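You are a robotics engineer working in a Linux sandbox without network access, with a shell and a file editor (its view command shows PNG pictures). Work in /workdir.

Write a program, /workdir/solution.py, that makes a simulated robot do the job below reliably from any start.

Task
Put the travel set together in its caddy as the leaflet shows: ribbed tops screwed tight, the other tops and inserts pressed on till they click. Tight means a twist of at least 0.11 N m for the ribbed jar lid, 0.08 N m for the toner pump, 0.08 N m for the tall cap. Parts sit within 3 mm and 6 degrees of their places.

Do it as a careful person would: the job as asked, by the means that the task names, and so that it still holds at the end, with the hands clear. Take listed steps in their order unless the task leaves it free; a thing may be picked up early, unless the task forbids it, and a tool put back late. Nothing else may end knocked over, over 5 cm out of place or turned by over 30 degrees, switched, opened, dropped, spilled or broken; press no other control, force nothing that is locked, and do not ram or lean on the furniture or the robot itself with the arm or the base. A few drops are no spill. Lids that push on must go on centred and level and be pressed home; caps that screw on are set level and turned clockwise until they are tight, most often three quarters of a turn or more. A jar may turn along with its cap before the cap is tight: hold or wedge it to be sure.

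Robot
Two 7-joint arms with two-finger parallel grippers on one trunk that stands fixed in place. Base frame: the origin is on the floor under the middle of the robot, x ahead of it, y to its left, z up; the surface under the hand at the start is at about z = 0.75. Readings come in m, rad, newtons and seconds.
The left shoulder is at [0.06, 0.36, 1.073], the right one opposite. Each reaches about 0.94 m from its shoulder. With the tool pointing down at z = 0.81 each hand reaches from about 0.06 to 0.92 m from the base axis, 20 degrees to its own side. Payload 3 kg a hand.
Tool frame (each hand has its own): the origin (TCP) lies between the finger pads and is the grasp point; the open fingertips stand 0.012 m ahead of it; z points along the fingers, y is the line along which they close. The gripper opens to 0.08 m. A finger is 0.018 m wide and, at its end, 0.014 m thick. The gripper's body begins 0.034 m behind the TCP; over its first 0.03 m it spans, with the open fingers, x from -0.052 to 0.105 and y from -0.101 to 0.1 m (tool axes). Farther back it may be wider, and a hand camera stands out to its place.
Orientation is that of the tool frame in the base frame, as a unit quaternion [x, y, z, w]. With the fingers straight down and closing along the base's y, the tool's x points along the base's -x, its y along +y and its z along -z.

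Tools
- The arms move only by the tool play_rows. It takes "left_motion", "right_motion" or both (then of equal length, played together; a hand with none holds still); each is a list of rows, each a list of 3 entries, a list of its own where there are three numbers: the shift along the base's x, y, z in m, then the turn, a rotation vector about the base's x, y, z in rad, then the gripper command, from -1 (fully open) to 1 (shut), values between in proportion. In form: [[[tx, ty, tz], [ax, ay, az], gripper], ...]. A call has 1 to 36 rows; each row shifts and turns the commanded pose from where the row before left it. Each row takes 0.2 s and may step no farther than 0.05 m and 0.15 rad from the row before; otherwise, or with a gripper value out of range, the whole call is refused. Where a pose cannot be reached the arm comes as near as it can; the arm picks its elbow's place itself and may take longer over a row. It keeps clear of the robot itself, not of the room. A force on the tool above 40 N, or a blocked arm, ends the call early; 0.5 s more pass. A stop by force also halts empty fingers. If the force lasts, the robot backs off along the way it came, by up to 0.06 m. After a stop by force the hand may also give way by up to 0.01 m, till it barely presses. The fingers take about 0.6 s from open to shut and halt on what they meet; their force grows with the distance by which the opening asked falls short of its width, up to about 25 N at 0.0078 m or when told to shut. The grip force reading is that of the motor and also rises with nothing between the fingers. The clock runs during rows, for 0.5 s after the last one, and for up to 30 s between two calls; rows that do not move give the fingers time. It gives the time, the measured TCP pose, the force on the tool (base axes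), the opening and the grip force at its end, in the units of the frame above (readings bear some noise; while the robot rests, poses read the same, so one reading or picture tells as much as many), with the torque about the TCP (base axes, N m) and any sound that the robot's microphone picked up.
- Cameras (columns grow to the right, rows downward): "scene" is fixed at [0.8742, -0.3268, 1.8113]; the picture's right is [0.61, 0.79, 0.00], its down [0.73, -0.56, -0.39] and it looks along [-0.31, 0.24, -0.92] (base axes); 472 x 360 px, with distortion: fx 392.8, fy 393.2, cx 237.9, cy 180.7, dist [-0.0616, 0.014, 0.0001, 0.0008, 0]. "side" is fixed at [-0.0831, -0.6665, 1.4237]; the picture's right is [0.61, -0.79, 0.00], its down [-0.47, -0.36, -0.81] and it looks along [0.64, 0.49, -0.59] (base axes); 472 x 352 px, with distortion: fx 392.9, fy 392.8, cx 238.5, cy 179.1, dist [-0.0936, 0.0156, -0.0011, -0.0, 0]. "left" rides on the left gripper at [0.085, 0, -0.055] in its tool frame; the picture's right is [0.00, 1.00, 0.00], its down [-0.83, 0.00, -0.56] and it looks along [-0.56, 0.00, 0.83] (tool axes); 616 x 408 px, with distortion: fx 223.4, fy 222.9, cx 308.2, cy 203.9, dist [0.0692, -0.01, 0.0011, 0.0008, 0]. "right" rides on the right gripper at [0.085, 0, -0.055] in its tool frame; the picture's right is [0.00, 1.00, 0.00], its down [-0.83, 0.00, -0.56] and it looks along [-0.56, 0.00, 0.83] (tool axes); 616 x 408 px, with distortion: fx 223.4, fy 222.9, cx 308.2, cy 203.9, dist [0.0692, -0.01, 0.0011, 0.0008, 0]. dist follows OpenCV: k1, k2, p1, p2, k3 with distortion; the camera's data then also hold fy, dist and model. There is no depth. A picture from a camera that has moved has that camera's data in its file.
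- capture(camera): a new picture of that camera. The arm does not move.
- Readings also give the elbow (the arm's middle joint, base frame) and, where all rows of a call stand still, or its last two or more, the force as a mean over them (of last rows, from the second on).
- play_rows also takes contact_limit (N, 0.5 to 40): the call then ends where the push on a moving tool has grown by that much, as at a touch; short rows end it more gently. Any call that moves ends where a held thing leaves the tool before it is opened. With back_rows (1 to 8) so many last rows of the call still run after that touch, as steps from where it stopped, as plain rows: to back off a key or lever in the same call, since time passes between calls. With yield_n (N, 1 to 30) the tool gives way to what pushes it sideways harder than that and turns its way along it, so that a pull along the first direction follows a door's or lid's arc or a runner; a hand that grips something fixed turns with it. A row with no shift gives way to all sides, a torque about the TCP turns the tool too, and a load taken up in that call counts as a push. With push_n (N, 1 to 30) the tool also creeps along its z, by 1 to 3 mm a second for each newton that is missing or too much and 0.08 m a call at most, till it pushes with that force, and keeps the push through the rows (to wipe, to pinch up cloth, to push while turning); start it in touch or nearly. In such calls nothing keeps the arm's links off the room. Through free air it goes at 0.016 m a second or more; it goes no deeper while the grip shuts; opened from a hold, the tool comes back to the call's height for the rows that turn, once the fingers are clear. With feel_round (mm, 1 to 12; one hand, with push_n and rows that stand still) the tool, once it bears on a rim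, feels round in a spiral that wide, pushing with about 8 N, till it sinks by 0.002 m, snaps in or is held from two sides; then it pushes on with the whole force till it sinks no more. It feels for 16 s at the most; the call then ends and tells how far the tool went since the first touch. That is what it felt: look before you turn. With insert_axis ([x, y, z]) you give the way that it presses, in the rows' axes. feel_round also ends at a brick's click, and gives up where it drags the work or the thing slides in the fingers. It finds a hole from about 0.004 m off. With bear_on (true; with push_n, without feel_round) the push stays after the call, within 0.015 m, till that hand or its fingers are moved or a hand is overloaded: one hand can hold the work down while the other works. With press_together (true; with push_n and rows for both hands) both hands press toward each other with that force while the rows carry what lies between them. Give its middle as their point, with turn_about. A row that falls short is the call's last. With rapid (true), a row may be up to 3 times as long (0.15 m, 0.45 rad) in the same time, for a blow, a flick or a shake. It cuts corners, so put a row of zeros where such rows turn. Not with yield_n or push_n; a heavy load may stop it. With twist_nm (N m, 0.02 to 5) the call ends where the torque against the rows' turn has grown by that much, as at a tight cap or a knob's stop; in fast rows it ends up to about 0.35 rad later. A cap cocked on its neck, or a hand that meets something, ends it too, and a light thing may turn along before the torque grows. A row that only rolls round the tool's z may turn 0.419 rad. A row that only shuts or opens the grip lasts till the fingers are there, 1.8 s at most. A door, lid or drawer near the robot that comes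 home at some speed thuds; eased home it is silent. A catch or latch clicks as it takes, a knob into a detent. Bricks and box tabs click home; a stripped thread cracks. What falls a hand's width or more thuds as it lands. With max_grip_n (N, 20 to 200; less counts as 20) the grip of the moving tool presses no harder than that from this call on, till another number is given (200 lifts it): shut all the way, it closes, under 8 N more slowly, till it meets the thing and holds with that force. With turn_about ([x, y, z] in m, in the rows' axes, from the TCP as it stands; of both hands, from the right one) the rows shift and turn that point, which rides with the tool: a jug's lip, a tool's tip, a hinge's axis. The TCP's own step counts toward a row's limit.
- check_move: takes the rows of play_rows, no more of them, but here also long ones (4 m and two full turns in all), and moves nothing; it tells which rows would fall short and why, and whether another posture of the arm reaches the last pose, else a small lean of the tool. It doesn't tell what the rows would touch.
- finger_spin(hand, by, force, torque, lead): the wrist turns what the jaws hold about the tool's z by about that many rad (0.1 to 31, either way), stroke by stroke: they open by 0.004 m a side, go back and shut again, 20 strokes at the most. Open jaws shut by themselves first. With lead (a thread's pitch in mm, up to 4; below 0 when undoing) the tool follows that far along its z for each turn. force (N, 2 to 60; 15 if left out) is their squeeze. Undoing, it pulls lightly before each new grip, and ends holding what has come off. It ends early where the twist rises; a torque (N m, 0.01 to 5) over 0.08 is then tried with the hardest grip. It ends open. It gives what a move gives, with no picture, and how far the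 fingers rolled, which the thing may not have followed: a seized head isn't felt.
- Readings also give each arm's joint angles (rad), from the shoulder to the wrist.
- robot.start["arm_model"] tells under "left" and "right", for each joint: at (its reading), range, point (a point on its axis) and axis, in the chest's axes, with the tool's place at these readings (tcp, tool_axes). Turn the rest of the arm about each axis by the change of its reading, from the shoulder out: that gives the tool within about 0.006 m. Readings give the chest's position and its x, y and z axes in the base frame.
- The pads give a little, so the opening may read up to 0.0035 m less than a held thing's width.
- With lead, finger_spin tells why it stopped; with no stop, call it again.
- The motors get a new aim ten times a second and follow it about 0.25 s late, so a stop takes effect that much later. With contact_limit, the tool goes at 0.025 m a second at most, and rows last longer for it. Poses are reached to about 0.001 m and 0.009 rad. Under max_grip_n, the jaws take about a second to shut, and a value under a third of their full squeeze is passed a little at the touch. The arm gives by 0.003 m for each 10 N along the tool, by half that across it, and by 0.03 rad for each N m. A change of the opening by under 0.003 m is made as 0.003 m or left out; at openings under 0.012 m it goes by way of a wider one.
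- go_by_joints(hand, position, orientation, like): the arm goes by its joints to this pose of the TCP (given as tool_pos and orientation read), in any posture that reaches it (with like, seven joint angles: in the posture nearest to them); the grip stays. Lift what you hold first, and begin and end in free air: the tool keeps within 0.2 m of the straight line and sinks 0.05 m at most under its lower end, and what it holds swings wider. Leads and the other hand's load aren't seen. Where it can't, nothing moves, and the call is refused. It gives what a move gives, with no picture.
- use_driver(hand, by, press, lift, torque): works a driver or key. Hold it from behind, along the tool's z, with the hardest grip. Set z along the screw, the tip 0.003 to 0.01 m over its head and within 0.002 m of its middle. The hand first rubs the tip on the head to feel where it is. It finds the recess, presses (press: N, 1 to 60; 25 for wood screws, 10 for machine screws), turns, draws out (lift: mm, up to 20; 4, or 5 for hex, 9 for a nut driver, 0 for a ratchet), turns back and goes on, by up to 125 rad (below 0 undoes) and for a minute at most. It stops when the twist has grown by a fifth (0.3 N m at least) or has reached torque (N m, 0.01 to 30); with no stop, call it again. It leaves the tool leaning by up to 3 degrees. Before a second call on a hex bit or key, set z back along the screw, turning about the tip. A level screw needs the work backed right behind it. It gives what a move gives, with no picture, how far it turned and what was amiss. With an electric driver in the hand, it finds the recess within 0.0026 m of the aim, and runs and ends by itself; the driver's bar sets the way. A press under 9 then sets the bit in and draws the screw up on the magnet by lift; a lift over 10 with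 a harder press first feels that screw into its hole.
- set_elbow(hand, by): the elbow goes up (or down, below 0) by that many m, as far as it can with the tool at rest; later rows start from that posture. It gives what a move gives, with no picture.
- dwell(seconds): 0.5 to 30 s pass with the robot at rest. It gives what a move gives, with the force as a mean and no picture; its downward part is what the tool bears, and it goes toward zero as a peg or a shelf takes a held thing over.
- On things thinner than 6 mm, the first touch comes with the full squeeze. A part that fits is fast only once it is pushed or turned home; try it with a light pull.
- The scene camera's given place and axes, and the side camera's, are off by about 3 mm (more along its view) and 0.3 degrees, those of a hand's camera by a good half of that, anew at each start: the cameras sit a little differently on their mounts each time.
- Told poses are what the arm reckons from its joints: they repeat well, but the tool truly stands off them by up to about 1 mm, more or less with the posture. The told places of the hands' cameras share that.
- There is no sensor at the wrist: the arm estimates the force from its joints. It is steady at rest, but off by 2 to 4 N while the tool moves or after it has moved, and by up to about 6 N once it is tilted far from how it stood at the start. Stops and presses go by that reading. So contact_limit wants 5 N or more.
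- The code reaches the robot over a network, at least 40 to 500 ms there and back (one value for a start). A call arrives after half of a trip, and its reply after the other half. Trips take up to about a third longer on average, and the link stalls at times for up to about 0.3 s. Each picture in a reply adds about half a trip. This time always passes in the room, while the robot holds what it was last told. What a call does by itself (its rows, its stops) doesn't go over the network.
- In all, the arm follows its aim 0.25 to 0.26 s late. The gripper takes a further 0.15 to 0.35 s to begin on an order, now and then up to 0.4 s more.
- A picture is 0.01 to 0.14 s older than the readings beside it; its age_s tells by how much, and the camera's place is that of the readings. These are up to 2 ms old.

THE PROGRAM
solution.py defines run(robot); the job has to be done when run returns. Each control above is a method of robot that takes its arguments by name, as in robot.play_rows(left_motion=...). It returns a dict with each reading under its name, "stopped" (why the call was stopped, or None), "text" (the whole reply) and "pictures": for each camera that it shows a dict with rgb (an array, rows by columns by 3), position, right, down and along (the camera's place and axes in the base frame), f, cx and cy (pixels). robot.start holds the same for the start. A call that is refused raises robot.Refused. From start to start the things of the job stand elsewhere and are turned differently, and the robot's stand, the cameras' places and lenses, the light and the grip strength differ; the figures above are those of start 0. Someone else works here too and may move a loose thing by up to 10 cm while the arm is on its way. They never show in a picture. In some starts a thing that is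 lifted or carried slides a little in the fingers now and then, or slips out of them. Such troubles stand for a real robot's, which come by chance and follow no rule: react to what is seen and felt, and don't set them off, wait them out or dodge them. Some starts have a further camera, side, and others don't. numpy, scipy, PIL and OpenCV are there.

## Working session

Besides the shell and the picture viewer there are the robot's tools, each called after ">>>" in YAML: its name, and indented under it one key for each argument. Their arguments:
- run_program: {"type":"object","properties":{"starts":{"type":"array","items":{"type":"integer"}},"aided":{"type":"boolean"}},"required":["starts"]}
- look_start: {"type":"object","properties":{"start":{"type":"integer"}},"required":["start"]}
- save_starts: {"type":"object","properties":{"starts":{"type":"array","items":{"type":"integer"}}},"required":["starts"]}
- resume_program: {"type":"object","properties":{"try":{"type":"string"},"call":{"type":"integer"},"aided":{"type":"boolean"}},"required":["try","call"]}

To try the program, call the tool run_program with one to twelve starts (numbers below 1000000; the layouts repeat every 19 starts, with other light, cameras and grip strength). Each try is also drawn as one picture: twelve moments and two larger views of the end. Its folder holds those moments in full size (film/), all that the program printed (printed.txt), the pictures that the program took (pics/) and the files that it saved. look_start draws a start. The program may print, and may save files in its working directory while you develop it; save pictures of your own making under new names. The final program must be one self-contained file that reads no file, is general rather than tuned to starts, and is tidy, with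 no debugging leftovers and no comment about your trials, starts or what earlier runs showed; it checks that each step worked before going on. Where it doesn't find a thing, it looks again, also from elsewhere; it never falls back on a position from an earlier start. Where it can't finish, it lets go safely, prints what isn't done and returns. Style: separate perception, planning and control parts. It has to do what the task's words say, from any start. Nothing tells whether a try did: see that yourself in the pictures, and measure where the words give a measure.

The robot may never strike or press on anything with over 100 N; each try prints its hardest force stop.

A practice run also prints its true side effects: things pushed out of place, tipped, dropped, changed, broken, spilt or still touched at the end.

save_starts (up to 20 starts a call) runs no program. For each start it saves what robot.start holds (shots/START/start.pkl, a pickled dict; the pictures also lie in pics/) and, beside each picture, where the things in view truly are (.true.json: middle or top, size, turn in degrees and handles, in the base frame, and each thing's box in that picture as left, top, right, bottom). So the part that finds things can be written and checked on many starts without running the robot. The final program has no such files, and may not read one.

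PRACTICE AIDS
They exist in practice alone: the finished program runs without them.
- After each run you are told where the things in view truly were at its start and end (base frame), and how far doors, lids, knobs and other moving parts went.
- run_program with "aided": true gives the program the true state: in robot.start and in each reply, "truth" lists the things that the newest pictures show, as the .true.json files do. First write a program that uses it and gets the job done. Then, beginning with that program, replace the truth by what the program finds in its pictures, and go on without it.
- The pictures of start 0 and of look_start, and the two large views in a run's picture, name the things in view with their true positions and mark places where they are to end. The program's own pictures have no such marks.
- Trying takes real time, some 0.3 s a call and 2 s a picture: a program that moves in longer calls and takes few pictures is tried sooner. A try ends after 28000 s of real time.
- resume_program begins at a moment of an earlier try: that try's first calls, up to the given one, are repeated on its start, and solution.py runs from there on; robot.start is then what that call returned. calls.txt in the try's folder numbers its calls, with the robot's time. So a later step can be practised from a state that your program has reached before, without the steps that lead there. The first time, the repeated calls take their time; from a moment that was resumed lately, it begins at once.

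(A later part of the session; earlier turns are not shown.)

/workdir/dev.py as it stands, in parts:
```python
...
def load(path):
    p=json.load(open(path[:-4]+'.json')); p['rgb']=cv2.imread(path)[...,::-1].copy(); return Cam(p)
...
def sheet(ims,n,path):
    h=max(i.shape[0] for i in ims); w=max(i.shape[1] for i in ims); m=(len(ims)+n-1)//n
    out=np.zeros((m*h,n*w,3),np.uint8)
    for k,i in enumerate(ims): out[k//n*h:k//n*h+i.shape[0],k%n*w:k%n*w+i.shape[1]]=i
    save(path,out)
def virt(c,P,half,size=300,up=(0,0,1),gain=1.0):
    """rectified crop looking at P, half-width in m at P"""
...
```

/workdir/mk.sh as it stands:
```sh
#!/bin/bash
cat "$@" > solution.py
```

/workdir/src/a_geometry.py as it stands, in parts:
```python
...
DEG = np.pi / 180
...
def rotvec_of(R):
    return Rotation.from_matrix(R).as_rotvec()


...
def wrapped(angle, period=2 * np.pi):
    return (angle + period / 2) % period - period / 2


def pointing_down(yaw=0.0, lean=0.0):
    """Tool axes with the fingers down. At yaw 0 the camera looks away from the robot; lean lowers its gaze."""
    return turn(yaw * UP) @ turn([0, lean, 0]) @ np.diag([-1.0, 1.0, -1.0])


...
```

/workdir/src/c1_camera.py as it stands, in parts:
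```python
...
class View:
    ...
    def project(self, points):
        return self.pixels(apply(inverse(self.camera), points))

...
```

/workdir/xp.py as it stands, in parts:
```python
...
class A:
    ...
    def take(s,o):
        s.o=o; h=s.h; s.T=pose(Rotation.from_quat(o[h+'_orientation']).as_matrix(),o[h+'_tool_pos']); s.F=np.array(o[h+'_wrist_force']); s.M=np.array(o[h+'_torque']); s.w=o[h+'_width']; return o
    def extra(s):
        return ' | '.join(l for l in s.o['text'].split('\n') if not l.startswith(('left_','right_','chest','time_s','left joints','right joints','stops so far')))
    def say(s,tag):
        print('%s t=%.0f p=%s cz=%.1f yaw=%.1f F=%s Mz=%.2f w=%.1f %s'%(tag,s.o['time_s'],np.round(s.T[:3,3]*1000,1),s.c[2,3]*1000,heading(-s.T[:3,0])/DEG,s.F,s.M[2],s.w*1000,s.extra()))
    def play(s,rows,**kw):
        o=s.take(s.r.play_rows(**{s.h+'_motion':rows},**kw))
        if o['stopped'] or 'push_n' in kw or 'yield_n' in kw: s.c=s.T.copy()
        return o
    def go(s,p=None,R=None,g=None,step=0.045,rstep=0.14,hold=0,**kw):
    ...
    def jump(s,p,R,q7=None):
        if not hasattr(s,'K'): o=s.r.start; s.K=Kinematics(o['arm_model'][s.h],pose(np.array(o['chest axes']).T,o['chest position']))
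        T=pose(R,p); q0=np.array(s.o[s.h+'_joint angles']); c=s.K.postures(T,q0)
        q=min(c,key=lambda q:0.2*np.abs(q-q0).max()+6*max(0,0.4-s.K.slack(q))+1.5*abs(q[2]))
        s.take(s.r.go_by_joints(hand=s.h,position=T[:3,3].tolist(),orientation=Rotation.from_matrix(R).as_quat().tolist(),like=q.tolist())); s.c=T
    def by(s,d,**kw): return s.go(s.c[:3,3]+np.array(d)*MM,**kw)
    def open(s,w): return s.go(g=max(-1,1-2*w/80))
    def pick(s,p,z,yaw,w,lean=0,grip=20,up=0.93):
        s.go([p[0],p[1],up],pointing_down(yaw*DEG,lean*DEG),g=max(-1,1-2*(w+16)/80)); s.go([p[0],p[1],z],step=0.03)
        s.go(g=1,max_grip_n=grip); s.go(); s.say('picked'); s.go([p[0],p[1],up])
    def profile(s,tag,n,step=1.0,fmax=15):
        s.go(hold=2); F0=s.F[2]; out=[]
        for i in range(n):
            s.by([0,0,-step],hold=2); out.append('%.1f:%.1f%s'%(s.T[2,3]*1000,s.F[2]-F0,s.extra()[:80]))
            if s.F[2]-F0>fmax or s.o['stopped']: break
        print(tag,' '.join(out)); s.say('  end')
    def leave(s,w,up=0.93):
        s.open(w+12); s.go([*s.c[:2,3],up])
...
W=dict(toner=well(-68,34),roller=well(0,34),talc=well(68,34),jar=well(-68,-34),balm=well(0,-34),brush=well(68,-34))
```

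View /workdir/tmp/a.png

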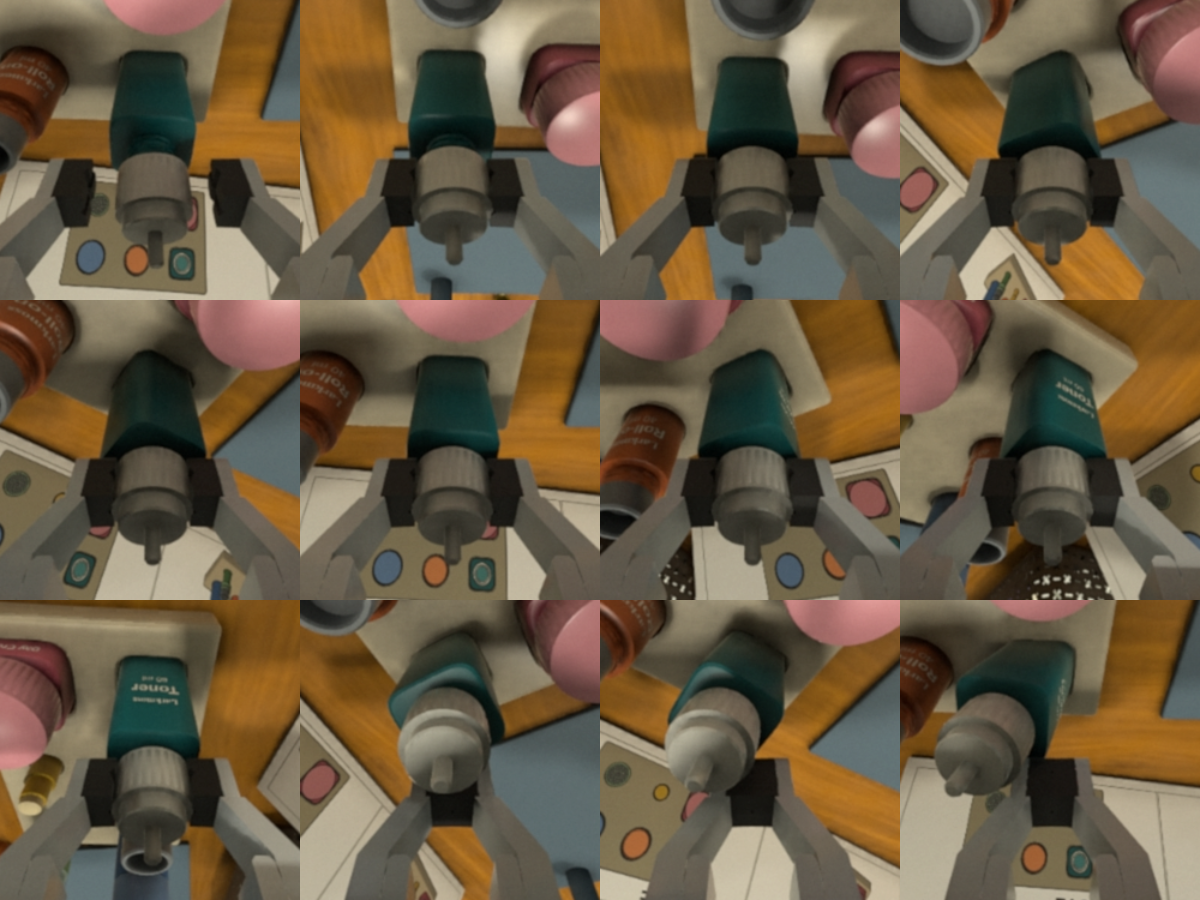

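```bash
cd /workdir; awk '$2>665 && $2<690' runs/017_start0/calls.txt | tr '\n' ';'
```

```text
399 665.1 s capture;400 667.3 s play_rows;401 670.6 s play_rows;402 673.9 s play_rows;403 675.4 s play_rows;404 676.5 s play_rows;405 678.2 s play_rows;406 678.7 s capture;407 680.6 s play_rows;408 681.0 s capture;409 683.0 s play_rows;410 683.4 s capture;411 685.3 s play_rows;412 685.7 s capture;413 687.8 s play_rows;414 688.2 s capture;
```

```bash
cd /workdir; cat > e11.py <<'E'
def run(robot):
    L=A(robot,'left'); L.g=1
    def tr(a='toner bottle',b='toner pump',cam='left'):
        t={x['name']:x for x in robot.capture(camera=cam)['truth']}
        try: return 'body %s cap %s rel %.0f c %s tilt %s'%(t[a]['yaw'],t[b]['yaw'],wrapped(t[b]['yaw']-t[a]['yaw'],360),t[b]['centre'],t[b]['tilt'])
        except KeyError as e: return 'no %s'%e
    P=np.array([0.617,-0.1005]); L.say('0 '+tr()); print(L.o['left_joint angles'],np.round(rotvec_of(L.T[:3,:3]@pointing_down(-90*DEG).T)/DEG,1))
    L.open(38); L.say('1 '+tr())
    for y in (-45,0,45,90):
        L.go([*P,0.843],R=pointing_down(y*DEG)); L.say('2 '+tr())
    L.go(g=1); L.say('3 '+tr())
E
./mk.sh src/a_geometry.py src/d1_kinematics.py xp.py e11.py
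```

```text
(no output)
```

>>> resume_program:
  try: "runs/017_start0"
  call: 399
  aided: true

```text
start 0: the program ran to its end; ended at 682 s after 13 calls; force stops 0; side effects: ts pump is still touched; picture: runs/018_start0/film.png
truly, at the start (base frame, m): travel caddy middle [0.58, -0.167, 0.762], turned -92.0 degrees; square jar middle [0.566, -0.008, 0.776], turned -147.0 degrees; cream refill middle [0.573, 0.151, 0.779], turned 156.0 degrees; toner bottle middle [0.656, -0.01, 0.798], turned 145.0 degrees; lip balm middle [0.586, 0.09, 0.781], turned -67.0 degrees; roller bottle middle [0.461, 0.131, 0.788], turned -28.0 degrees; roller ball middle [0.608, -0.314, 0.766], turned -21.0 degrees; talc shaker middle [0.531, -0.339, 0.789], turned 40.0 degrees; brush handle middle [0.602, -0.412, 0.783], turned 142.0 degrees; ribbed jar lid middle [0.436, 0.009, 0.767], turned -159.0 degrees; toner pump middle [0.505, 0.216, 0.769], turned 147.0 degrees; pump button middle [0.439, 0.189, 0.763], turned 26.0 degrees; narrow cover middle [0.701, 0.3, 0.762], turned -89.0 degrees; balm cap middle [0.549, 0.272, 0.76], turned 1.0 degrees; ball holder middle [0.474, 0.074, 0.766], turned 3.0 degrees; tall cap middle [0.457, -0.315, 0.772], turned -173.0 degrees
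truly, at the end (base frame, m): travel caddy middle [0.58, -0.167, 0.762], turned -93.0 degrees; square jar middle [0.549, -0.097, 0.776], turned 175.0 degrees; toner bottle middle [0.617, -0.101, 0.798], turned -179.0 degrees; lip balm middle [0.546, -0.165, 0.781], turned -68.0 degrees; roller bottle middle [0.615, -0.168, 0.788], turned -118.0 degrees; roller ball middle [0.608, -0.314, 0.766], turned -21.0 degrees; talc shaker middle [0.611, -0.235, 0.789], turned 40.0 degrees; brush handle middle [0.543, -0.232, 0.783], turned 142.0 degrees; ribbed jar lid middle [0.549, -0.097, 0.802], turned 77.0 degrees; toner pump middle [0.616, -0.101, 0.818], turned -41.0 degrees; pump button middle [0.439, 0.189, 0.763], turned 26.0 degrees; narrow cover middle [0.701, 0.3, 0.762], turned -89.0 degrees; balm cap middle [0.55, 0.272, 0.761], turned -1.0 degrees; ball holder middle [0.615, -0.168, 0.823], turned 4.0 degrees; tall cap middle [0.457, -0.314, 0.772], turned -173.0 degrees; talc cap middle [0.611, -0.235, 0.826], turned -33.0 degrees
0 body 175.0 cap -47.0 rel 138 c [0.618, -0.101, 0.817] tilt 0 t=665 p=[ 618.2 -100.7  841.7] cz=841.7 yaw=-90.0 F=[0.1 0.  4.8] Mz=-0.03 w=25.8 taken
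[0.546, 0.826, 0.183, 1.442, -0.176, 0.888, -0.787] [ 0.  -0.2 -0. ]
1 body 175.0 cap -47.0 rel 138 c [0.618, -0.101, 0.818] tilt 0 t=668 p=[ 618.  -100.7  841.7] cz=841.7 yaw=-90.0 F=[-0.5  0.  -0.3] Mz=-0.02 w=38.0 
2 body 179.0 cap -43.0 rel 138 c [0.613, -0.101, 0.819] tilt 5 t=670 p=[ 616.2 -100.2  840.9] cz=843.0 yaw=-45.0 F=[0.8 0.3 0.1] Mz=-0.09 w=38.0 
2 body 177.0 cap -44.0 rel 139 c [0.619, -0.1, 0.818] tilt 0 t=673 p=[ 616.1 -100.4  840.7] cz=843.0 yaw=-0.2 F=[-0.6  0.   1.2] Mz=-0.03 w=38.0 
2 body -179.0 cap -41.0 rel 138 c [0.618, -0.101, 0.818] tilt 0 t=676 p=[ 616.3 -100.5  840.7] cz=843.0 yaw=45.0 F=[ 0.1  0.2 -0.2] Mz=-0.11 w=38.0 
2 body -179.0 cap -41.0 rel 138 c [0.618, -0.101, 0.818] tilt 0 t=679 p=[ 616.2 -100.3  840.5] cz=843.0 yaw=89.7 F=[-0.4 -0.2 -0.6] Mz=0.02 w=38.0 
3 body -179.0 cap -41.0 rel 138 c [0.616, -0.101, 0.818] tilt 1 t=681 p=[ 616.4 -100.5  840.9] cz=843.0 yaw=89.8 F=[ 1.  -0.7  0.1] Mz=-0.08 w=26.2
```

```bash
cd /workdir; tail -1 runs/018_start0/calls.txt
cat > e9.py <<'E'
def run(robot):
    L=A(robot,'left'); R=A(robot,'right'); log=[]
    def tr(a='toner bottle',b='toner pump',cam='left'):
        t={x['name']:x for x in robot.capture(camera=cam)['truth']}
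        try: return 'body %s cap %s rel %.0f c %s tilt %s'%(t[a]['yaw'],t[b]['yaw'],wrapped(t[b]['yaw']-t[a]['yaw'],360),t[b]['centre'],t[b]['tilt'])
        except KeyError as e: return 'no %s'%e
    P=np.array([0.617,-0.1007])
    L.open(40); L.go([*P,0.848]); L.go(g=1); L.go()
    for k in range(2):
        for i in range(8):
            o=L.play([[[0,0,0],[0,0,-0.131],1]]*3,push_n=6); print('%.1f %.2f %s %s %s'%(L.T[2,3]*1000,L.M[2],L.F,tr()[:34],L.extra()))
            if L.M[2]>0.25: break
        if L.M[2]>0.25: break
        L.open(40); L.go([*P,0.850]); L.go(R=pointing_down(0)); L.go(R=pointing_down(90*DEG)); L.go(g=1); L.go()
    for k in range(4):
        L.play([[[0,0,0],[0,0,-0.04],1]]*2,push_n=8); print('%.1f %.2f %s %s %s'%(L.T[2,3]*1000,L.M[2],L.F,tr(),L.extra()))
    L.leave(27,0.97); L.jump([0.439,0.189,0.9],pointing_down(20*DEG)); tr()
    P=[x for x in robot.capture(camera='scene')['truth'] if x['name']=='toner pump'][0]['centre'][:2]
    L.pick([0.439,0.189],0.771,20,18,up=0.9,grip=200); L.jump([*P,0.97],pointing_down(-90*DEG)); L.go([*P,0.878],step=0.02)
    L.profile('button',22,1.0,22); L.leave(18,0.97); print(tr('toner bottle','pump button','left'))
    L.jump([0.701,0.3,0.9],pointing_down(0)); L.pick([0.701,0.3],0.770,0,27,up=0.9,grip=200); L.go([0.6,0.2,1.0]); L.jump([*P,0.97],pointing_down(-90*DEG)); L.go([*P,0.885],step=0.02)
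    L.profile('cover',30,1.0,22); L.leave(27,0.97); print(tr('toner bottle','narrow cover','left'))
E
./mk.sh src/a_geometry.py src/d1_kinematics.py xp.py e9.py
```

```text
412 681.2 s capture
```

>>> resume_program:
  try: "runs/018_start0"
  call: 411
  aided: true

```text
start 0: the program ran to its end; ended at 884 s after 137 calls; force stops 0; side effects: none; picture: runs/019_start0/film.png
truly, at the start (base frame, m): travel caddy middle [0.58, -0.167, 0.762], turned -92.0 degrees; square jar middle [0.566, -0.008, 0.776], turned -147.0 degrees; cream refill middle [0.573, 0.151, 0.779], turned 156.0 degrees; toner bottle middle [0.656, -0.01, 0.798], turned 145.0 degrees; lip balm middle [0.586, 0.09, 0.781], turned -67.0 degrees; roller bottle middle [0.461, 0.131, 0.788], turned -28.0 degrees; roller ball middle [0.608, -0.314, 0.766], turned -21.0 degrees; talc shaker middle [0.531, -0.339, 0.789], turned 40.0 degrees; brush handle middle [0.602, -0.412, 0.783], turned 142.0 degrees; ribbed jar lid middle [0.436, 0.009, 0.767], turned -159.0 degrees; toner pump middle [0.505, 0.216, 0.769], turned 147.0 degrees; pump button middle [0.439, 0.189, 0.763], turned 26.0 degrees; narrow cover middle [0.701, 0.3, 0.762], turned -89.0 degrees; balm cap middle [0.549, 0.272, 0.76], turned 1.0 degrees; ball holder middle [0.474, 0.074, 0.766], turned 3.0 degrees; tall cap middle [0.457, -0.315, 0.772], turned -173.0 degrees
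truly, at the end (base frame, m): travel caddy middle [0.58, -0.167, 0.762], turned -93.0 degrees; square jar middle [0.549, -0.097, 0.776], turned 175.0 degrees; toner bottle middle [0.618, -0.101, 0.798], turned 172.0 degrees; lip balm middle [0.546, -0.165, 0.781], turned -68.0 degrees; roller bottle middle [0.615, -0.168, 0.788], turned -118.0 degrees; roller ball middle [0.608, -0.314, 0.766], turned -21.0 degrees; talc shaker middle [0.61, -0.236, 0.789], turned 40.0 degrees; brush handle middle [0.543, -0.233, 0.783], turned 142.0 degrees; ribbed jar lid middle [0.549, -0.097, 0.802], turned 77.0 degrees; toner pump middle [0.618, -0.101, 0.815], turned -53.0 degrees; pump button middle [0.618, -0.101, 0.857], turned -83.0 degrees; narrow cover middle [0.618, -0.101, 0.858], turned -179.0 degrees; balm cap middle [0.55, 0.272, 0.761], turned -1.0 degrees; ball holder middle [0.615, -0.168, 0.823], turned 4.0 degrees; tall cap middle [0.457, -0.314, 0.772], turned -173.0 degrees; talc cap middle [0.61, -0.236, 0.826], turned -34.0 degrees
847.5 -0.14 [-2.6  0.5  5.9] body 180.0 cap -63.0 rel 117 c [0. 
847.3 -0.16 [-0.3  0.2  4.3] body 180.0 cap -86.0 rel 94 c [0.6 
847.1 -0.07 [-0.9 -0.1  4.4] body 179.0 cap -109.0 rel 72 c [0. 
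846.6 0.02 [-2.3  1.1  4.2] body 179.0 cap -131.0 rel 50 c [0. 
846.4 -0.04 [-0.9 -0.2  5.5] body 179.0 cap -154.0 rel 27 c [0. 
846.2 -0.05 [ 0.8 -0.5  5.8] body 178.0 cap -176.0 rel 6 c [0.6 
846.3 -0.02 [-0.4  0.1  5.5] body 178.0 cap 162.0 rel -16 c [0. 
846.1 -0.04 [-0.3  0.2  6.5] body 178.0 cap 139.0 rel -39 c [0. 
845.9 -0.11 [-0.1  0.5  5.7] body 177.0 cap 116.0 rel -61 c [0. 
845.7 -0.09 [-0.6 -0.8  7.1] body 176.0 cap 94.0 rel -82 c [0.6 
845.5 -0.10 [-1.1  0.6  4.9] body 176.0 cap 71.0 rel -105 c [0. 
845.4 -0.10 [ 0.6 -0.3  6.6] body 176.0 cap 49.0 rel -127 c [0. 
845.2 -0.02 [ 0.3 -0.4  5. ] body 176.0 cap 26.0 rel -150 c [0. 
844.7 -0.12 [0.1 1.  7. ] body 176.0 cap 4.0 rel -172 c [0.6 
844.4 -0.07 [ 1.4 -0.1  6.5] body 176.0 cap -18.0 rel 166 c [0. 
844.2 -0.11 [1.1 0.8 6.8] body 175.0 cap -41.0 rel 144 c [0. 
846.2 -0.03 [ 0.4 -0.8  6.3] body 173.0 cap -43.0 rel 144 c [0.617, -0.1, 0.815] tilt 1 
846.0 0.05 [1.8 0.5 6.8] body 171.0 cap -48.0 rel 141 c [0.617, -0.1, 0.815] tilt 0 
846.0 0.08 [2.2 0.3 5.5] body 170.0 cap -52.0 rel 138 c [0.617, -0.1, 0.815] tilt 1 
845.7 0.17 [ 1.1 -1.   7.6] body 170.0 cap -55.0 rel 135 c [0.617, -0.1, 0.814] tilt 0 
picked t=767 p=[439.3 189.3 771. ] cz=771.0 yaw=20.0 F=[-0.4  0.1  0.3] Mz=-0.04 w=17.1 
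button 877.6:-0.1 876.8:0.3 875.8:0.3 874.7:0.4 873.6:0.6 872.5:0.9 871.5:0.6 870.5:1.2 869.4:1.0 868.7:1.4 867.4:1.3 866.4:0.7 865.9:2.8 865.8:4.6 865.7:5.7 864.7:6.3heard: snap 864.6:8.0 864.6:9.4 864.6:11.0 864.6:12.9 864.5:14.2 864.5:15.6
  end t=809 p=[ 617.8 -101.   864.5] cz=856.0 yaw=-90.2 F=[-2.5  1.2 16.5] Mz=-0.10 w=17.1 
body 171.0 cap -84.0 rel 105 c [0.618, -0.1, 0.857] tilt 0
picked t=822 p=[701.  300.3 769.6] cz=770.0 yaw=-0.1 F=[-0.9 -0.1  1.2] Mz=-0.08 w=26.2 
cover 884.7:0.3 883.5:0.3 882.6:0.3 881.6:-0.2 880.6:-0.1 879.7:-0.5 878.8:-0.4 877.8:-0.7 876.5:-0.4 875.7:0.1 874.7:-0.1 873.7:-0.4 872.9:-0.6 871.7:-0.7 870.8:-0.4 870.0:-0.7 869.0:-0.3 868.0:-0.7 866.4:-0.7 865.5:-0.3 864.8:1.6 864.7:3.5 864.6:5.5 864.6:6.6 864.5:8.3 864.4:9.8 864.4:11.5 864.3:13.2 864.2:14.3 864.2:14.2
  end t=879 p=[ 618.2 -100.8  864.2] cz=855.0 yaw=-89.8 F=[ 0.   1.9 15.9] Mz=-0.05 w=26.2 
body 172.0 cap -179.0 rel 9 c [0.618, -0.101, 0.858] tilt 0
```

```bash
cd /workdir; tail -1 runs/019_start0/calls.txt
cat > e9.py <<'E'
def run(robot):
    L=A(robot,'left'); R=A(robot,'right'); log=[]
    def tr(*n,cam='left'):
        t={x['name']:x for x in robot.capture(camera=cam)['truth']}
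        return ' '.join('%s %s %s'%(a,t[a]['centre'],t[a]['tilt']) for a in n if a in t)
    P=[0.618,-0.101]; Z=[[[0,0,0],[0,0,0],1]]
    L.go([*P,0.93],g=1); L.go([*P,0.888],step=0.02); t=L.o['time_s']; o=L.play(Z*10,push_n=25); L.say('tip press'); print(o.get('heard'),[k for k in o if k not in robot.start]); L.go([*P,0.96]); print(tr('narrow cover','pump button'))
    L.open(40); L.jump([0.42,0.4,1.06],pointing_down()); R.take(L.o); R.c=R.T.copy()
    B=np.array([0.608,-0.314,0.767]); Q=pointing_down(60*DEG,-25*DEG)
    R.open(36); R.jump(B-Q[:,2]*0.12,Q); R.go(B+[0,0,0.005],step=0.02); R.go(g=1); R.go(); R.say('ball'); R.by([0,0,200]); off=Q.T@[0,0,-0.006]
    Q=pointing_down(90*DEG); p=np.array([0.615,-0.168,0.850])-Q@off; R.jump(p+[0,0,0.08],Q); robot.capture(camera='right'); R.go(p,step=0.02); R.profile('ball',26,1.0,20); R.leave(20,0.96); print(tr('roller ball','ball holder',cam='right'))
    R.jump([0.457,-0.314,0.9],pointing_down()); R.pick([0.457,-0.314],0.787,0,40,up=0.9,grip=200); R.jump([0.615,-0.165,0.95],Q); R.go([0.615,-0.165,0.862],step=0.02); robot.capture(camera='right')
    R.play(Z*2,push_n=8,feel_round=5); R.say('feel'); print(tr('tall cap','roller bottle','travel caddy',cam='right'))
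E
./mk.sh src/a_geometry.py src/d1_kinematics.py xp.py e9.py
```

```text
548 883.2 s capture
```

>>> resume_program:
  try: "runs/019_start0"
  call: 548
  aided: true

```text
start 0: the program ran to its end; ended at 986 s after 52 calls; force stops 0; side effects: ts roller cap is still touched; picture: runs/020_start0/film.png
truly, at the start (base frame, m): travel caddy middle [0.58, -0.167, 0.762], turned -92.0 degrees; square jar middle [0.566, -0.008, 0.776], turned -147.0 degrees; cream refill middle [0.573, 0.151, 0.779], turned 156.0 degrees; toner bottle middle [0.656, -0.01, 0.798], turned 145.0 degrees; lip balm middle [0.586, 0.09, 0.781], turned -67.0 degrees; roller bottle middle [0.461, 0.131, 0.788], turned -28.0 degrees; roller ball middle [0.608, -0.314, 0.766], turned -21.0 degrees; talc shaker middle [0.531, -0.339, 0.789], turned 40.0 degrees; brush handle middle [0.602, -0.412, 0.783], turned 142.0 degrees; ribbed jar lid middle [0.436, 0.009, 0.767], turned -159.0 degrees; toner pump middle [0.505, 0.216, 0.769], turned 147.0 degrees; pump button middle [0.439, 0.189, 0.763], turned 26.0 degrees; narrow cover middle [0.701, 0.3, 0.762], turned -89.0 degrees; balm cap middle [0.549, 0.272, 0.76], turned 1.0 degrees; ball holder middle [0.474, 0.074, 0.766], turned 3.0 degrees; tall cap middle [0.457, -0.315, 0.772], turned -173.0 degrees
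truly, at the end (base frame, m): travel caddy middle [0.581, -0.167, 0.762], turned -93.0 degrees; square jar middle [0.55, -0.097, 0.776], turned 175.0 degrees; toner bottle middle [0.619, -0.101, 0.798], turned 173.0 degrees; lip balm middle [0.547, -0.165, 0.781], turned -68.0 degrees; roller bottle middle [0.615, -0.171, 0.789], turned -113.0 degrees; roller ball middle [0.615, -0.175, 0.834], turned 17.0 degrees; talc shaker middle [0.611, -0.236, 0.789], turned 40.0 degrees; brush handle middle [0.544, -0.233, 0.783], turned 142.0 degrees; ribbed jar lid middle [0.55, -0.097, 0.802], turned 77.0 degrees; toner pump middle [0.619, -0.101, 0.815], turned -52.0 degrees; pump button middle [0.619, -0.101, 0.857], turned -82.0 degrees; narrow cover middle [0.619, -0.101, 0.857], turned -179.0 degrees; balm cap middle [0.55, 0.272, 0.761], turned -1.0 degrees; ball holder middle [0.615, -0.173, 0.824], turned 8.0 degrees; tall cap middle [0.617, -0.17, 0.852], turned -81.0 degrees; talc cap middle [0.611, -0.236, 0.826], turned -34.0 degrees
tip press t=890 p=[ 620.3 -102.2  881.1] cz=881.1 yaw=-89.8 F=[-5.   2.8 24.9] Mz=-0.05 w=0.0 heard: snap
snap ['left_mean force', 'right_mean force', "left joints allow a turn about the tool's z of", 'heard']
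narrow cover [0.618, -0.101, 0.857] 0 pump button [0.618, -0.101, 0.857] 0
ball t=908 p=[ 607.9 -314.3  772.1] cz=772.0 yaw=59.9 F=[-0.3  1.2  0. ] Mz=-0.02 w=18.6 
ball 854.2:0.2 853.4:0.2 852.5:0.0 851.3:-0.1 850.3:0.0 849.3:-0.1 848.4:0.6 847.2:0.9 846.4:0.6 845.5:0.9 845.2:2.0 845.1:3.2 845.1:5.1 845.0:7.1 845.0:9.4 844.9:11.6 844.9:13.0 844.8:15.1 844.8:16.8 844.7:18.9 844.7:21.0
  end t=948 p=[ 615.9 -165.2  844.7] cz=834.4 yaw=90.0 F=[-6.5  0.7 20.4] Mz=-0.02 w=18.6 
roller ball [0.616, -0.168, 0.833] 31 ball holder [0.616, -0.168, 0.823] 0
picked t=961 p=[ 456.9 -314.   788.6] cz=787.0 yaw=0.2 F=[-0.9  0.3  2.8] Mz=-0.10 w=34.6 
feel t=986 p=[ 615.8 -170.3  867.7] cz=867.7 yaw=89.8 F=[-2.9  2.2  8. ] Mz=-0.11 w=34.2 the right tool went since the first touch: [0.0, -0.0055, 0.0007]
tall cap [0.617, -0.17, 0.852] 4 roller bottle [0.615, -0.171, 0.789] 5 travel caddy [0.581, -0.167, 0.762] 0
```

```bash
cd /workdir; awk '$2>948 && $2<958' runs/020_start0/calls.txt | tr '\n' ';'
cat > e9.py <<'E'
def run(robot):
    R=A(robot,'right'); log=[]
    def tr(*n,cam='right'):
        t={x['name']:x for x in robot.capture(camera=cam)['truth']}
        return ' '.join('%s %s %s'%(a,t[a]['centre'],t[a]['tilt']) for a in n if a in t)
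    P=[0.616,-0.168]; R.go(g=1); R.go([*P,0.858],step=0.02); R.profile('ball',20,1.0,24); R.go([*P,0.93],g=-1);  print(tr('roller ball','ball holder'))
    R.go([0.615,-0.168,1.0]); R.jump([0.42,-0.2,1.0],pointing_down(-90*DEG))
    for h,yaw in ((0.0,-90),(0.0,0),(0,90)):
        Q=pointing_down(yaw*DEG,-25*DEG); R.jump(np.array([0.58,-0.167,0.83])-0.17*(Q@[-0.56,0,0.83])-Q@[0.085,0,-0.055]+[0,0,0.04],Q); robot.capture(camera='right')
E
./mk.sh src/a_geometry.py src/d1_kinematics.py xp.py e9.py
```

```text
587 949.7 s play_rows;588 951.2 s play_rows;589 951.6 s capture;590 954.8 s go_by_joints;591 956.3 s play_rows;
```

>>> resume_program:
  try: "runs/020_start0"
  call: 589
  aided: true

```text
start 0: the program ran to its end; ended at 1005 s after 29 calls; force stops 0; side effects: none; picture: runs/021_start0/film.png
truly, at the start (base frame, m): travel caddy middle [0.58, -0.167, 0.762], turned -92.0 degrees; square jar middle [0.566, -0.008, 0.776], turned -147.0 degrees; cream refill middle [0.573, 0.151, 0.779], turned 156.0 degrees; toner bottle middle [0.656, -0.01, 0.798], turned 145.0 degrees; lip balm middle [0.586, 0.09, 0.781], turned -67.0 degrees; roller bottle middle [0.461, 0.131, 0.788], turned -28.0 degrees; roller ball middle [0.608, -0.314, 0.766], turned -21.0 degrees; talc shaker middle [0.531, -0.339, 0.789], turned 40.0 degrees; brush handle middle [0.602, -0.412, 0.783], turned 142.0 degrees; ribbed jar lid middle [0.436, 0.009, 0.767], turned -159.0 degrees; toner pump middle [0.505, 0.216, 0.769], turned 147.0 degrees; pump button middle [0.439, 0.189, 0.763], turned 26.0 degrees; narrow cover middle [0.701, 0.3, 0.762], turned -89.0 degrees; balm cap middle [0.549, 0.272, 0.76], turned 1.0 degrees; ball holder middle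 [0.474, 0.074, 0.766], turned 3.0 degrees; tall cap middle [0.457, -0.315, 0.772], turned -173.0 degrees
truly, at the end (base frame, m): travel caddy middle [0.581, -0.167, 0.762], turned -93.0 degrees; square jar middle [0.55, -0.097, 0.776], turned 175.0 degrees; toner bottle middle [0.619, -0.1, 0.798], turned 173.0 degrees; lip balm middle [0.547, -0.165, 0.781], turned -68.0 degrees; roller bottle middle [0.616, -0.168, 0.788], turned -118.0 degrees; roller ball middle [0.616, -0.168, 0.833], turned 15.0 degrees; talc shaker middle [0.611, -0.236, 0.789], turned 40.0 degrees; brush handle middle [0.544, -0.232, 0.783], turned 142.0 degrees; ribbed jar lid middle [0.55, -0.097, 0.802], turned 77.0 degrees; toner pump middle [0.619, -0.1, 0.815], turned -52.0 degrees; pump button middle [0.619, -0.1, 0.857], turned -82.0 degrees; narrow cover middle [0.619, -0.1, 0.857], turned -179.0 degrees; balm cap middle [0.55, 0.272, 0.761], turned -1.0 degrees; ball holder middle [0.616, -0.168, 0.823], turned 4.0 degrees; tall cap middle [0.457, -0.314, 0.772], turned -173.0 degrees; talc cap middle [0.611, -0.236, 0.826], turned -34.0 degrees
ball 856.6:0.1 855.5:-0.3 854.8:0.7 854.7:2.5 854.6:4.3 854.6:6.3 854.6:8.1 854.5:10.6 854.5:12.4 854.4:14.3 854.4:16.2 854.4:18.0 854.4:19.7 854.3:21.4 854.3:23.6 854.3:25.4
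  end t=982 p=[ 617.7 -167.2  854.3] cz=842.0 yaw=90.0 F=[-4.7 -0.5 25.8] Mz=-0.02 w=0.0 
roller ball [0.616, -0.168, 0.833] 33 ball holder [0.616, -0.168, 0.823] 0
```

```bash
cd /workdir; python3 - <<'E'
from dev import *
import glob
f=sorted(glob.glob('runs/021_start0/pics/*_right.png'))[-3:]
sheet([cv2.convertScaleAbs(load(x).rgb,alpha=1.4) for x in f]+[virt(load(f[1]),[0.616,-0.168,0.825],0.03,408,gain=1.4)],2,'tmp/a.png')
E
awk '$2>66 && $2<84' runs/008_start0/calls.txt | tr '\n' ';'
```

```text
38 66.2 s play_rows;39 67.3 s play_rows;40 68.8 s play_rows;41 71.1 s play_rows;42 73.4 s play_rows;43 74.9 s play_rows;44 76.4 s play_rows;45 77.9 s play_rows;46 79.5 s play_rows;47 81.0 s play_rows;48 82.5 s play_rows;
```

View /workdir/tmp/a.png

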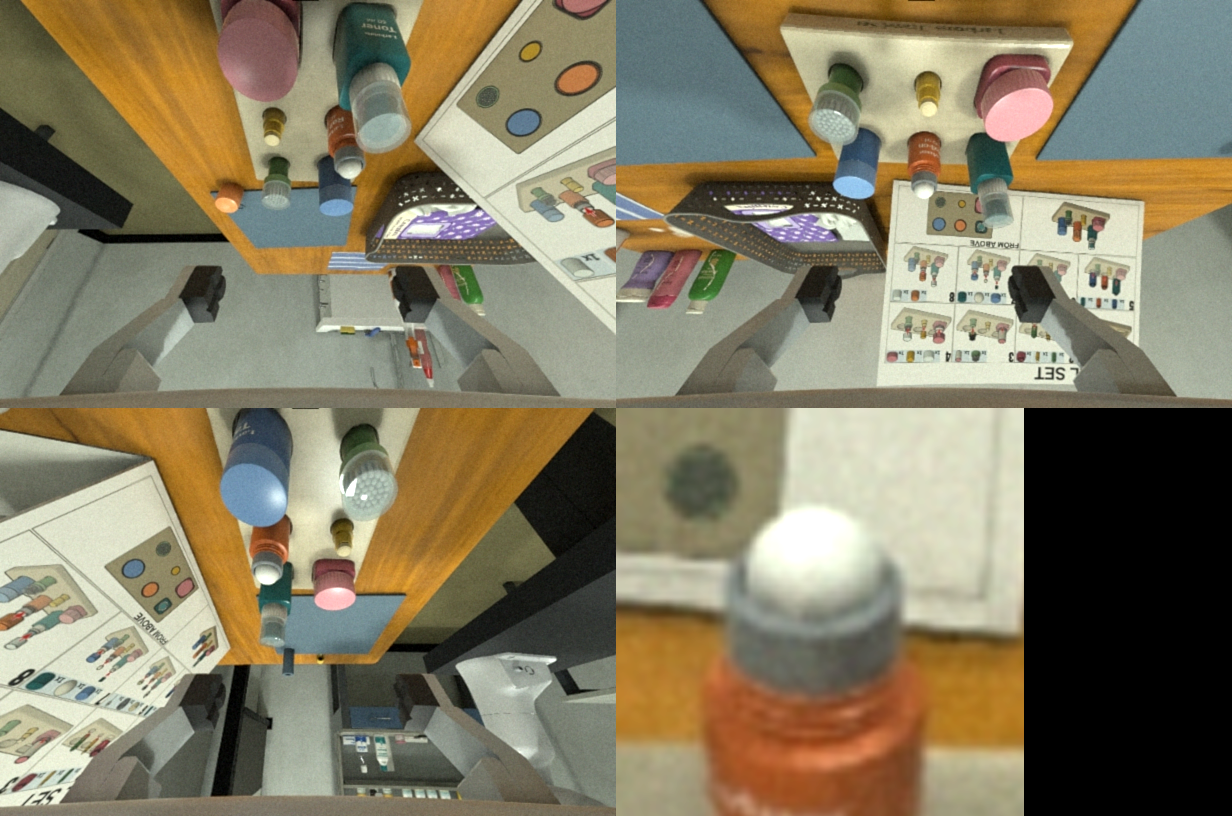

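```bash
cd /workdir; sed -i "s/        s.o=o; h=s.h;/        if o.get('heard'): print('HEARD',o['heard'],o['time_s'])\n        s.o=o; h=s.h;/" xp.py; cat > e9.py <<'E'
def run(robot):
    R=A(robot,'right'); log=[]
    def tr(*n,cam='right'):
        t={x['name']:x for x in robot.capture(camera=cam)['truth']}
        return ' '.join('%s %s %s'%(a,t[a]['centre'],t[a]['tilt']) for a in n if a in t)
    R.g=1; print(tr('roller ball')); R.open(32); R.say('opened'); R.by([0,0,30]); print(tr('roller ball','ball holder'))
    P=[0.616,-0.168]; R.go(g=1); R.go([*P,0.857],step=0.02); R.profile('ball',24,1.0,35); R.go([*P,0.93],g=-1);  print(tr('roller ball','ball holder'))
E
./mk.sh src/a_geometry.py src/d1_kinematics.py xp.py e9.py
```

```text
(no output)
```

>>> resume_program:
  try: "runs/020_start0"
  call: 574
  aided: true

```text
start 0: the program ran to its end; ended at 972 s after 30 calls; force stops 0; side effects: none; picture: runs/022_start0/film.png
truly, at the start (base frame, m): travel caddy middle [0.58, -0.167, 0.762], turned -92.0 degrees; square jar middle [0.566, -0.008, 0.776], turned -147.0 degrees; cream refill middle [0.573, 0.151, 0.779], turned 156.0 degrees; toner bottle middle [0.656, -0.01, 0.798], turned 145.0 degrees; lip balm middle [0.586, 0.09, 0.781], turned -67.0 degrees; roller bottle middle [0.461, 0.131, 0.788], turned -28.0 degrees; roller ball middle [0.608, -0.314, 0.766], turned -21.0 degrees; talc shaker middle [0.531, -0.339, 0.789], turned 40.0 degrees; brush handle middle [0.602, -0.412, 0.783], turned 142.0 degrees; ribbed jar lid middle [0.436, 0.009, 0.767], turned -159.0 degrees; toner pump middle [0.505, 0.216, 0.769], turned 147.0 degrees; pump button middle [0.439, 0.189, 0.763], turned 26.0 degrees; narrow cover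 middle [0.701, 0.3, 0.762], turned -89.0 degrees; balm cap middle [0.549, 0.272, 0.76], turned 1.0 degrees; ball holder middle [0.474, 0.074, 0.766], turned 3.0 degrees; tall cap middle [0.457, -0.315, 0.772], turned -173.0 degrees
truly, at the end (base frame, m): travel caddy middle [0.581, -0.166, 0.762], turned -93.0 degrees; square jar middle [0.55, -0.096, 0.776], turned 175.0 degrees; toner bottle middle [0.619, -0.1, 0.798], turned 173.0 degrees; lip balm middle [0.547, -0.164, 0.781], turned -68.0 degrees; roller bottle middle [0.616, -0.168, 0.788], turned -118.0 degrees; roller ball middle [0.616, -0.168, 0.833], turned 16.0 degrees; talc shaker middle [0.611, -0.235, 0.789], turned 40.0 degrees; brush handle middle [0.544, -0.232, 0.783], turned 142.0 degrees; ribbed jar lid middle [0.55, -0.096, 0.802], turned 77.0 degrees; toner pump middle [0.619, -0.1, 0.815], turned -52.0 degrees; pump button middle [0.619, -0.1, 0.857], turned -82.0 degrees; narrow cover middle [0.619, -0.1, 0.857], turned -179.0 degrees; balm cap middle [0.55, 0.272, 0.761], turned -1.0 degrees; ball holder middle [0.616, -0.168, 0.823], turned 4.0 degrees; tall cap middle [0.457, -0.314, 0.772], turned -173.0 degrees; talc cap middle [0.611, -0.235, 0.826], turned -33.0 degrees
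roller ball [0.615, -0.168, 0.842] 29
opened t=931 p=[ 614.8 -165.9  846.5] cz=846.5 yaw=90.0 F=[-1.6  2.   0. ] Mz=-0.03 w=31.5 
roller ball [0.615, -0.168, 0.833] 29 ball holder [0.615, -0.168, 0.823] 0
ball 856.0:0.1 855.1:-0.2 854.8:2.1 854.7:4.2 854.7:6.7 854.8:6.7 854.7:10.8 854.7:10.6 854.6:14.4 854.6:14.4 854.6:16.4 854.5:18.2 854.5:20.2 854.5:22.2 854.3:24.1 854.2:25.7 854.2:27.3 854.2:29.5 854.1:31.0 854.2:33.7 854.2:35.7
  end t=970 p=[ 618.6 -166.7  854.2] cz=836.0 yaw=90.0 F=[-7.7 -1.8 35.6] Mz=0.08 w=0.0 
roller ball [0.616, -0.168, 0.833] 29 ball holder [0.616, -0.168, 0.823] 0
```

```bash
cd /workdir; cat > e9.py <<'E'
def run(robot):
    L=A(robot,'left'); L.g=1; Z=[[[0,0,0],[0,0,0],1]]
    def tr(*n,cam='left'):
        t={x['name']:x for x in robot.capture(camera=cam)['truth']}
        return ' '.join('%s %s %s'%(a,t[a]['centre'],t[a]['tilt']) for a in n if a in t)
    L.say('0'); L.go([*W['jar'][:2],0.814],step=0.02); L.play(Z*10,push_n=12); L.say('push12'); L.play(Z*10,push_n=20); L.say('push20'); L.leave(33); print(tr('cream refill'))
    L.go(g=1); L.go([*W['jar'][:2],0.824],step=0.02); L.play(Z*10,push_n=28); L.say('tip'); L.by([0,0,30]); print(tr('cream refill'))
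    L.go(g=-0.2); L.go([*W['jar'][:2],0.812],step=0.02); L.go(g=1); L.go(); L.by([0,0,12],step=0.003); L.say('pull');  print(tr('cream refill','square jar'))
E
./mk.sh src/a_geometry.py src/d1_kinematics.py xp.py e9.py; python3 - <<'E'
from dev import *
import glob
best=None
for f in sorted(glob.glob('runs/003_start0/pics/0*.png')):
    c=load(f); uv=c.project([0.79,-0.01,0.85]); d=np.linalg.norm(c.pos-[0.79,-0.01,0.85])
    if 100<uv[0]<516 and 60<uv[1]<300 and 'scene' not in f and 'side' not in f: print(f,uv.round(),round(d,2))
E
```

```text
runs/003_start0/pics/000_left.png [237. 269.] 0.46
runs/003_start0/pics/000_right.png [501. 280.] 0.63
runs/003_start0/pics/002_left.png [119.  61.] 0.19
runs/003_start0/pics/004_left.png [468.  65.] 0.18
runs/003_start0/pics/007_left.png [467. 198.] 0.16
runs/003_start0/pics/009_left.png [127. 199.] 0.17
runs/003_start0/pics/012_left.png [168. 248.] 0.18
```

>>> resume_program:
  try: "runs/008_start0"
  call: 41
  aided: true

```text
start 0: the program ran to its end; ended at 101 s after 17 calls; force stops 1, the hardest at 40 N; side effects: ts jar is still touched; picture: runs/023_start0/film.png
truly, at the start (base frame, m): travel caddy middle [0.58, -0.167, 0.762], turned -92.0 degrees; square jar middle [0.566, -0.008, 0.776], turned -147.0 degrees; cream refill middle [0.573, 0.151, 0.779], turned 156.0 degrees; toner bottle middle [0.656, -0.01, 0.798], turned 145.0 degrees; lip balm middle [0.586, 0.09, 0.781], turned -67.0 degrees; roller bottle middle [0.461, 0.131, 0.788], turned -28.0 degrees; roller ball middle [0.608, -0.314, 0.766], turned -21.0 degrees; talc shaker middle [0.531, -0.339, 0.789], turned 40.0 degrees; brush handle middle [0.602, -0.412, 0.783], turned 142.0 degrees; ribbed jar lid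 middle [0.436, 0.009, 0.767], turned -159.0 degrees; toner pump middle [0.505, 0.216, 0.769], turned 147.0 degrees; pump button middle [0.439, 0.189, 0.763], turned 26.0 degrees; narrow cover middle [0.701, 0.3, 0.762], turned -89.0 degrees; balm cap middle [0.549, 0.272, 0.76], turned 1.0 degrees; ball holder middle [0.474, 0.074, 0.766], turned 3.0 degrees; tall cap middle [0.457, -0.315, 0.772], turned -173.0 degrees
truly, at the end (base frame, m): travel caddy middle [0.58, -0.167, 0.762], turned -93.0 degrees; square jar middle [0.549, -0.097, 0.786], turned 178.0 degrees; cream refill middle [0.55, -0.097, 0.793], turned 154.0 degrees; toner bottle middle [0.656, -0.01, 0.798], turned 145.0 degrees; lip balm middle [0.546, -0.166, 0.781], turned -68.0 degrees; roller bottle middle [0.461, 0.131, 0.788], turned -28.0 degrees; roller ball middle [0.608, -0.314, 0.766], turned -21.0 degrees; talc shaker middle [0.531, -0.339, 0.789], turned 40.0 degrees; brush handle middle [0.602, -0.412, 0.783], turned 142.0 degrees; ribbed jar lid middle [0.436, 0.009, 0.767], turned -159.0 degrees; toner pump middle [0.503, 0.214, 0.769], turned -125.0 degrees; pump button middle [0.439, 0.189, 0.763], turned 26.0 degrees; narrow cover middle [0.701, 0.3, 0.762], turned -89.0 degrees; balm cap middle [0.549, 0.272, 0.76], turned 1.0 degrees; ball holder middle [0.474, 0.074, 0.766], turned 3.0 degrees; tall cap middle [0.457, -0.315, 0.772], turned -173.0 degrees
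0 t=71 p=[547.9 -96.8 929.5] cz=929.5 yaw=-2.6 F=[-0.2  0.9 -0.7] Mz=-0.13 w=31.5 
push12 t=76 p=[549.4 -98.  810.1] cz=810.1 yaw=-2.5 F=[-1.5  3.5 12.1] Mz=0.00 w=31.5 
push20 t=79 p=[550.2 -98.8 809.9] cz=809.9 yaw=-2.6 F=[-2.5  4.3 19. ] Mz=-0.08 w=31.5 
cream refill [0.55, -0.099, 0.783] 0
STOP t=88 p=[547.6 -95.8 819.1] cz=819.1 yaw=-2.5 F=[0.4 0.  1.5] Mz=-0.03 w=0.0 stopped in row 6 (left hand): the force on the tool passed its limit at 40 N (the readings are from after the stop); the commanded pose is now the measured one
tip t=91 p=[547.9 -96.2 818.9] cz=818.9 yaw=-2.5 F=[-8.   8.1 29.9] Mz=-0.05 w=0.4 
cream refill [0.55, -0.099, 0.783] 0
pull t=101 p=[547.8 -97.  809.5] cz=824.0 yaw=-2.8 F=[ 0.4  0.  -1.4] Mz=-0.12 w=40.3 
cream refill [0.55, -0.097, 0.793] 0 square jar [0.549, -0.097, 0.786] 0
```

```bash
cd /workdir
python3 - <<'E'
from dev import *
BL=np.array([0.770,0.201,0.753]);BR=np.array([0.708,-0.211,0.753]);TL=np.array([0.922,0.183,1.008])
ex=(BR-BL)/np.linalg.norm(BR-BL); ey=TL-BL; ey-=ex*(ey@ex); ey/=np.linalg.norm(ey)
ims=[]
for f,xr in (('007',(0,210)),('009',(210,420))):
    c=load(f'runs/003_start0/pics/{f}_left.png'); xs=np.arange(xr[0]*3,xr[1]*3)/3; ys=np.arange(290*3,70*3,-1)/3; X,Y=np.meshgrid(xs,ys)
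    ims.append((f,X,Y))
out=[]
for _,X,Y in ims:
    P=BL+X[...,None]*ex/1000+Y[...,None]*ey/1000
    f=min(('007','009'),key=lambda f:np.linalg.norm(load(f'runs/003_start0/pics/{f}_left.png').pos-P.mean((0,1))))
    c=load(f'runs/003_start0/pics/{f}_left.png'); uv=c.project(P).astype(np.float32); out.append(cv2.convertScaleAbs(cv2.remap(c.rgb,uv[...,0],uv[...,1],cv2.INTER_CUBIC),alpha=1.4))
sheet(out,2,'tmp/a.png')
E
```

```text
(no output)
```

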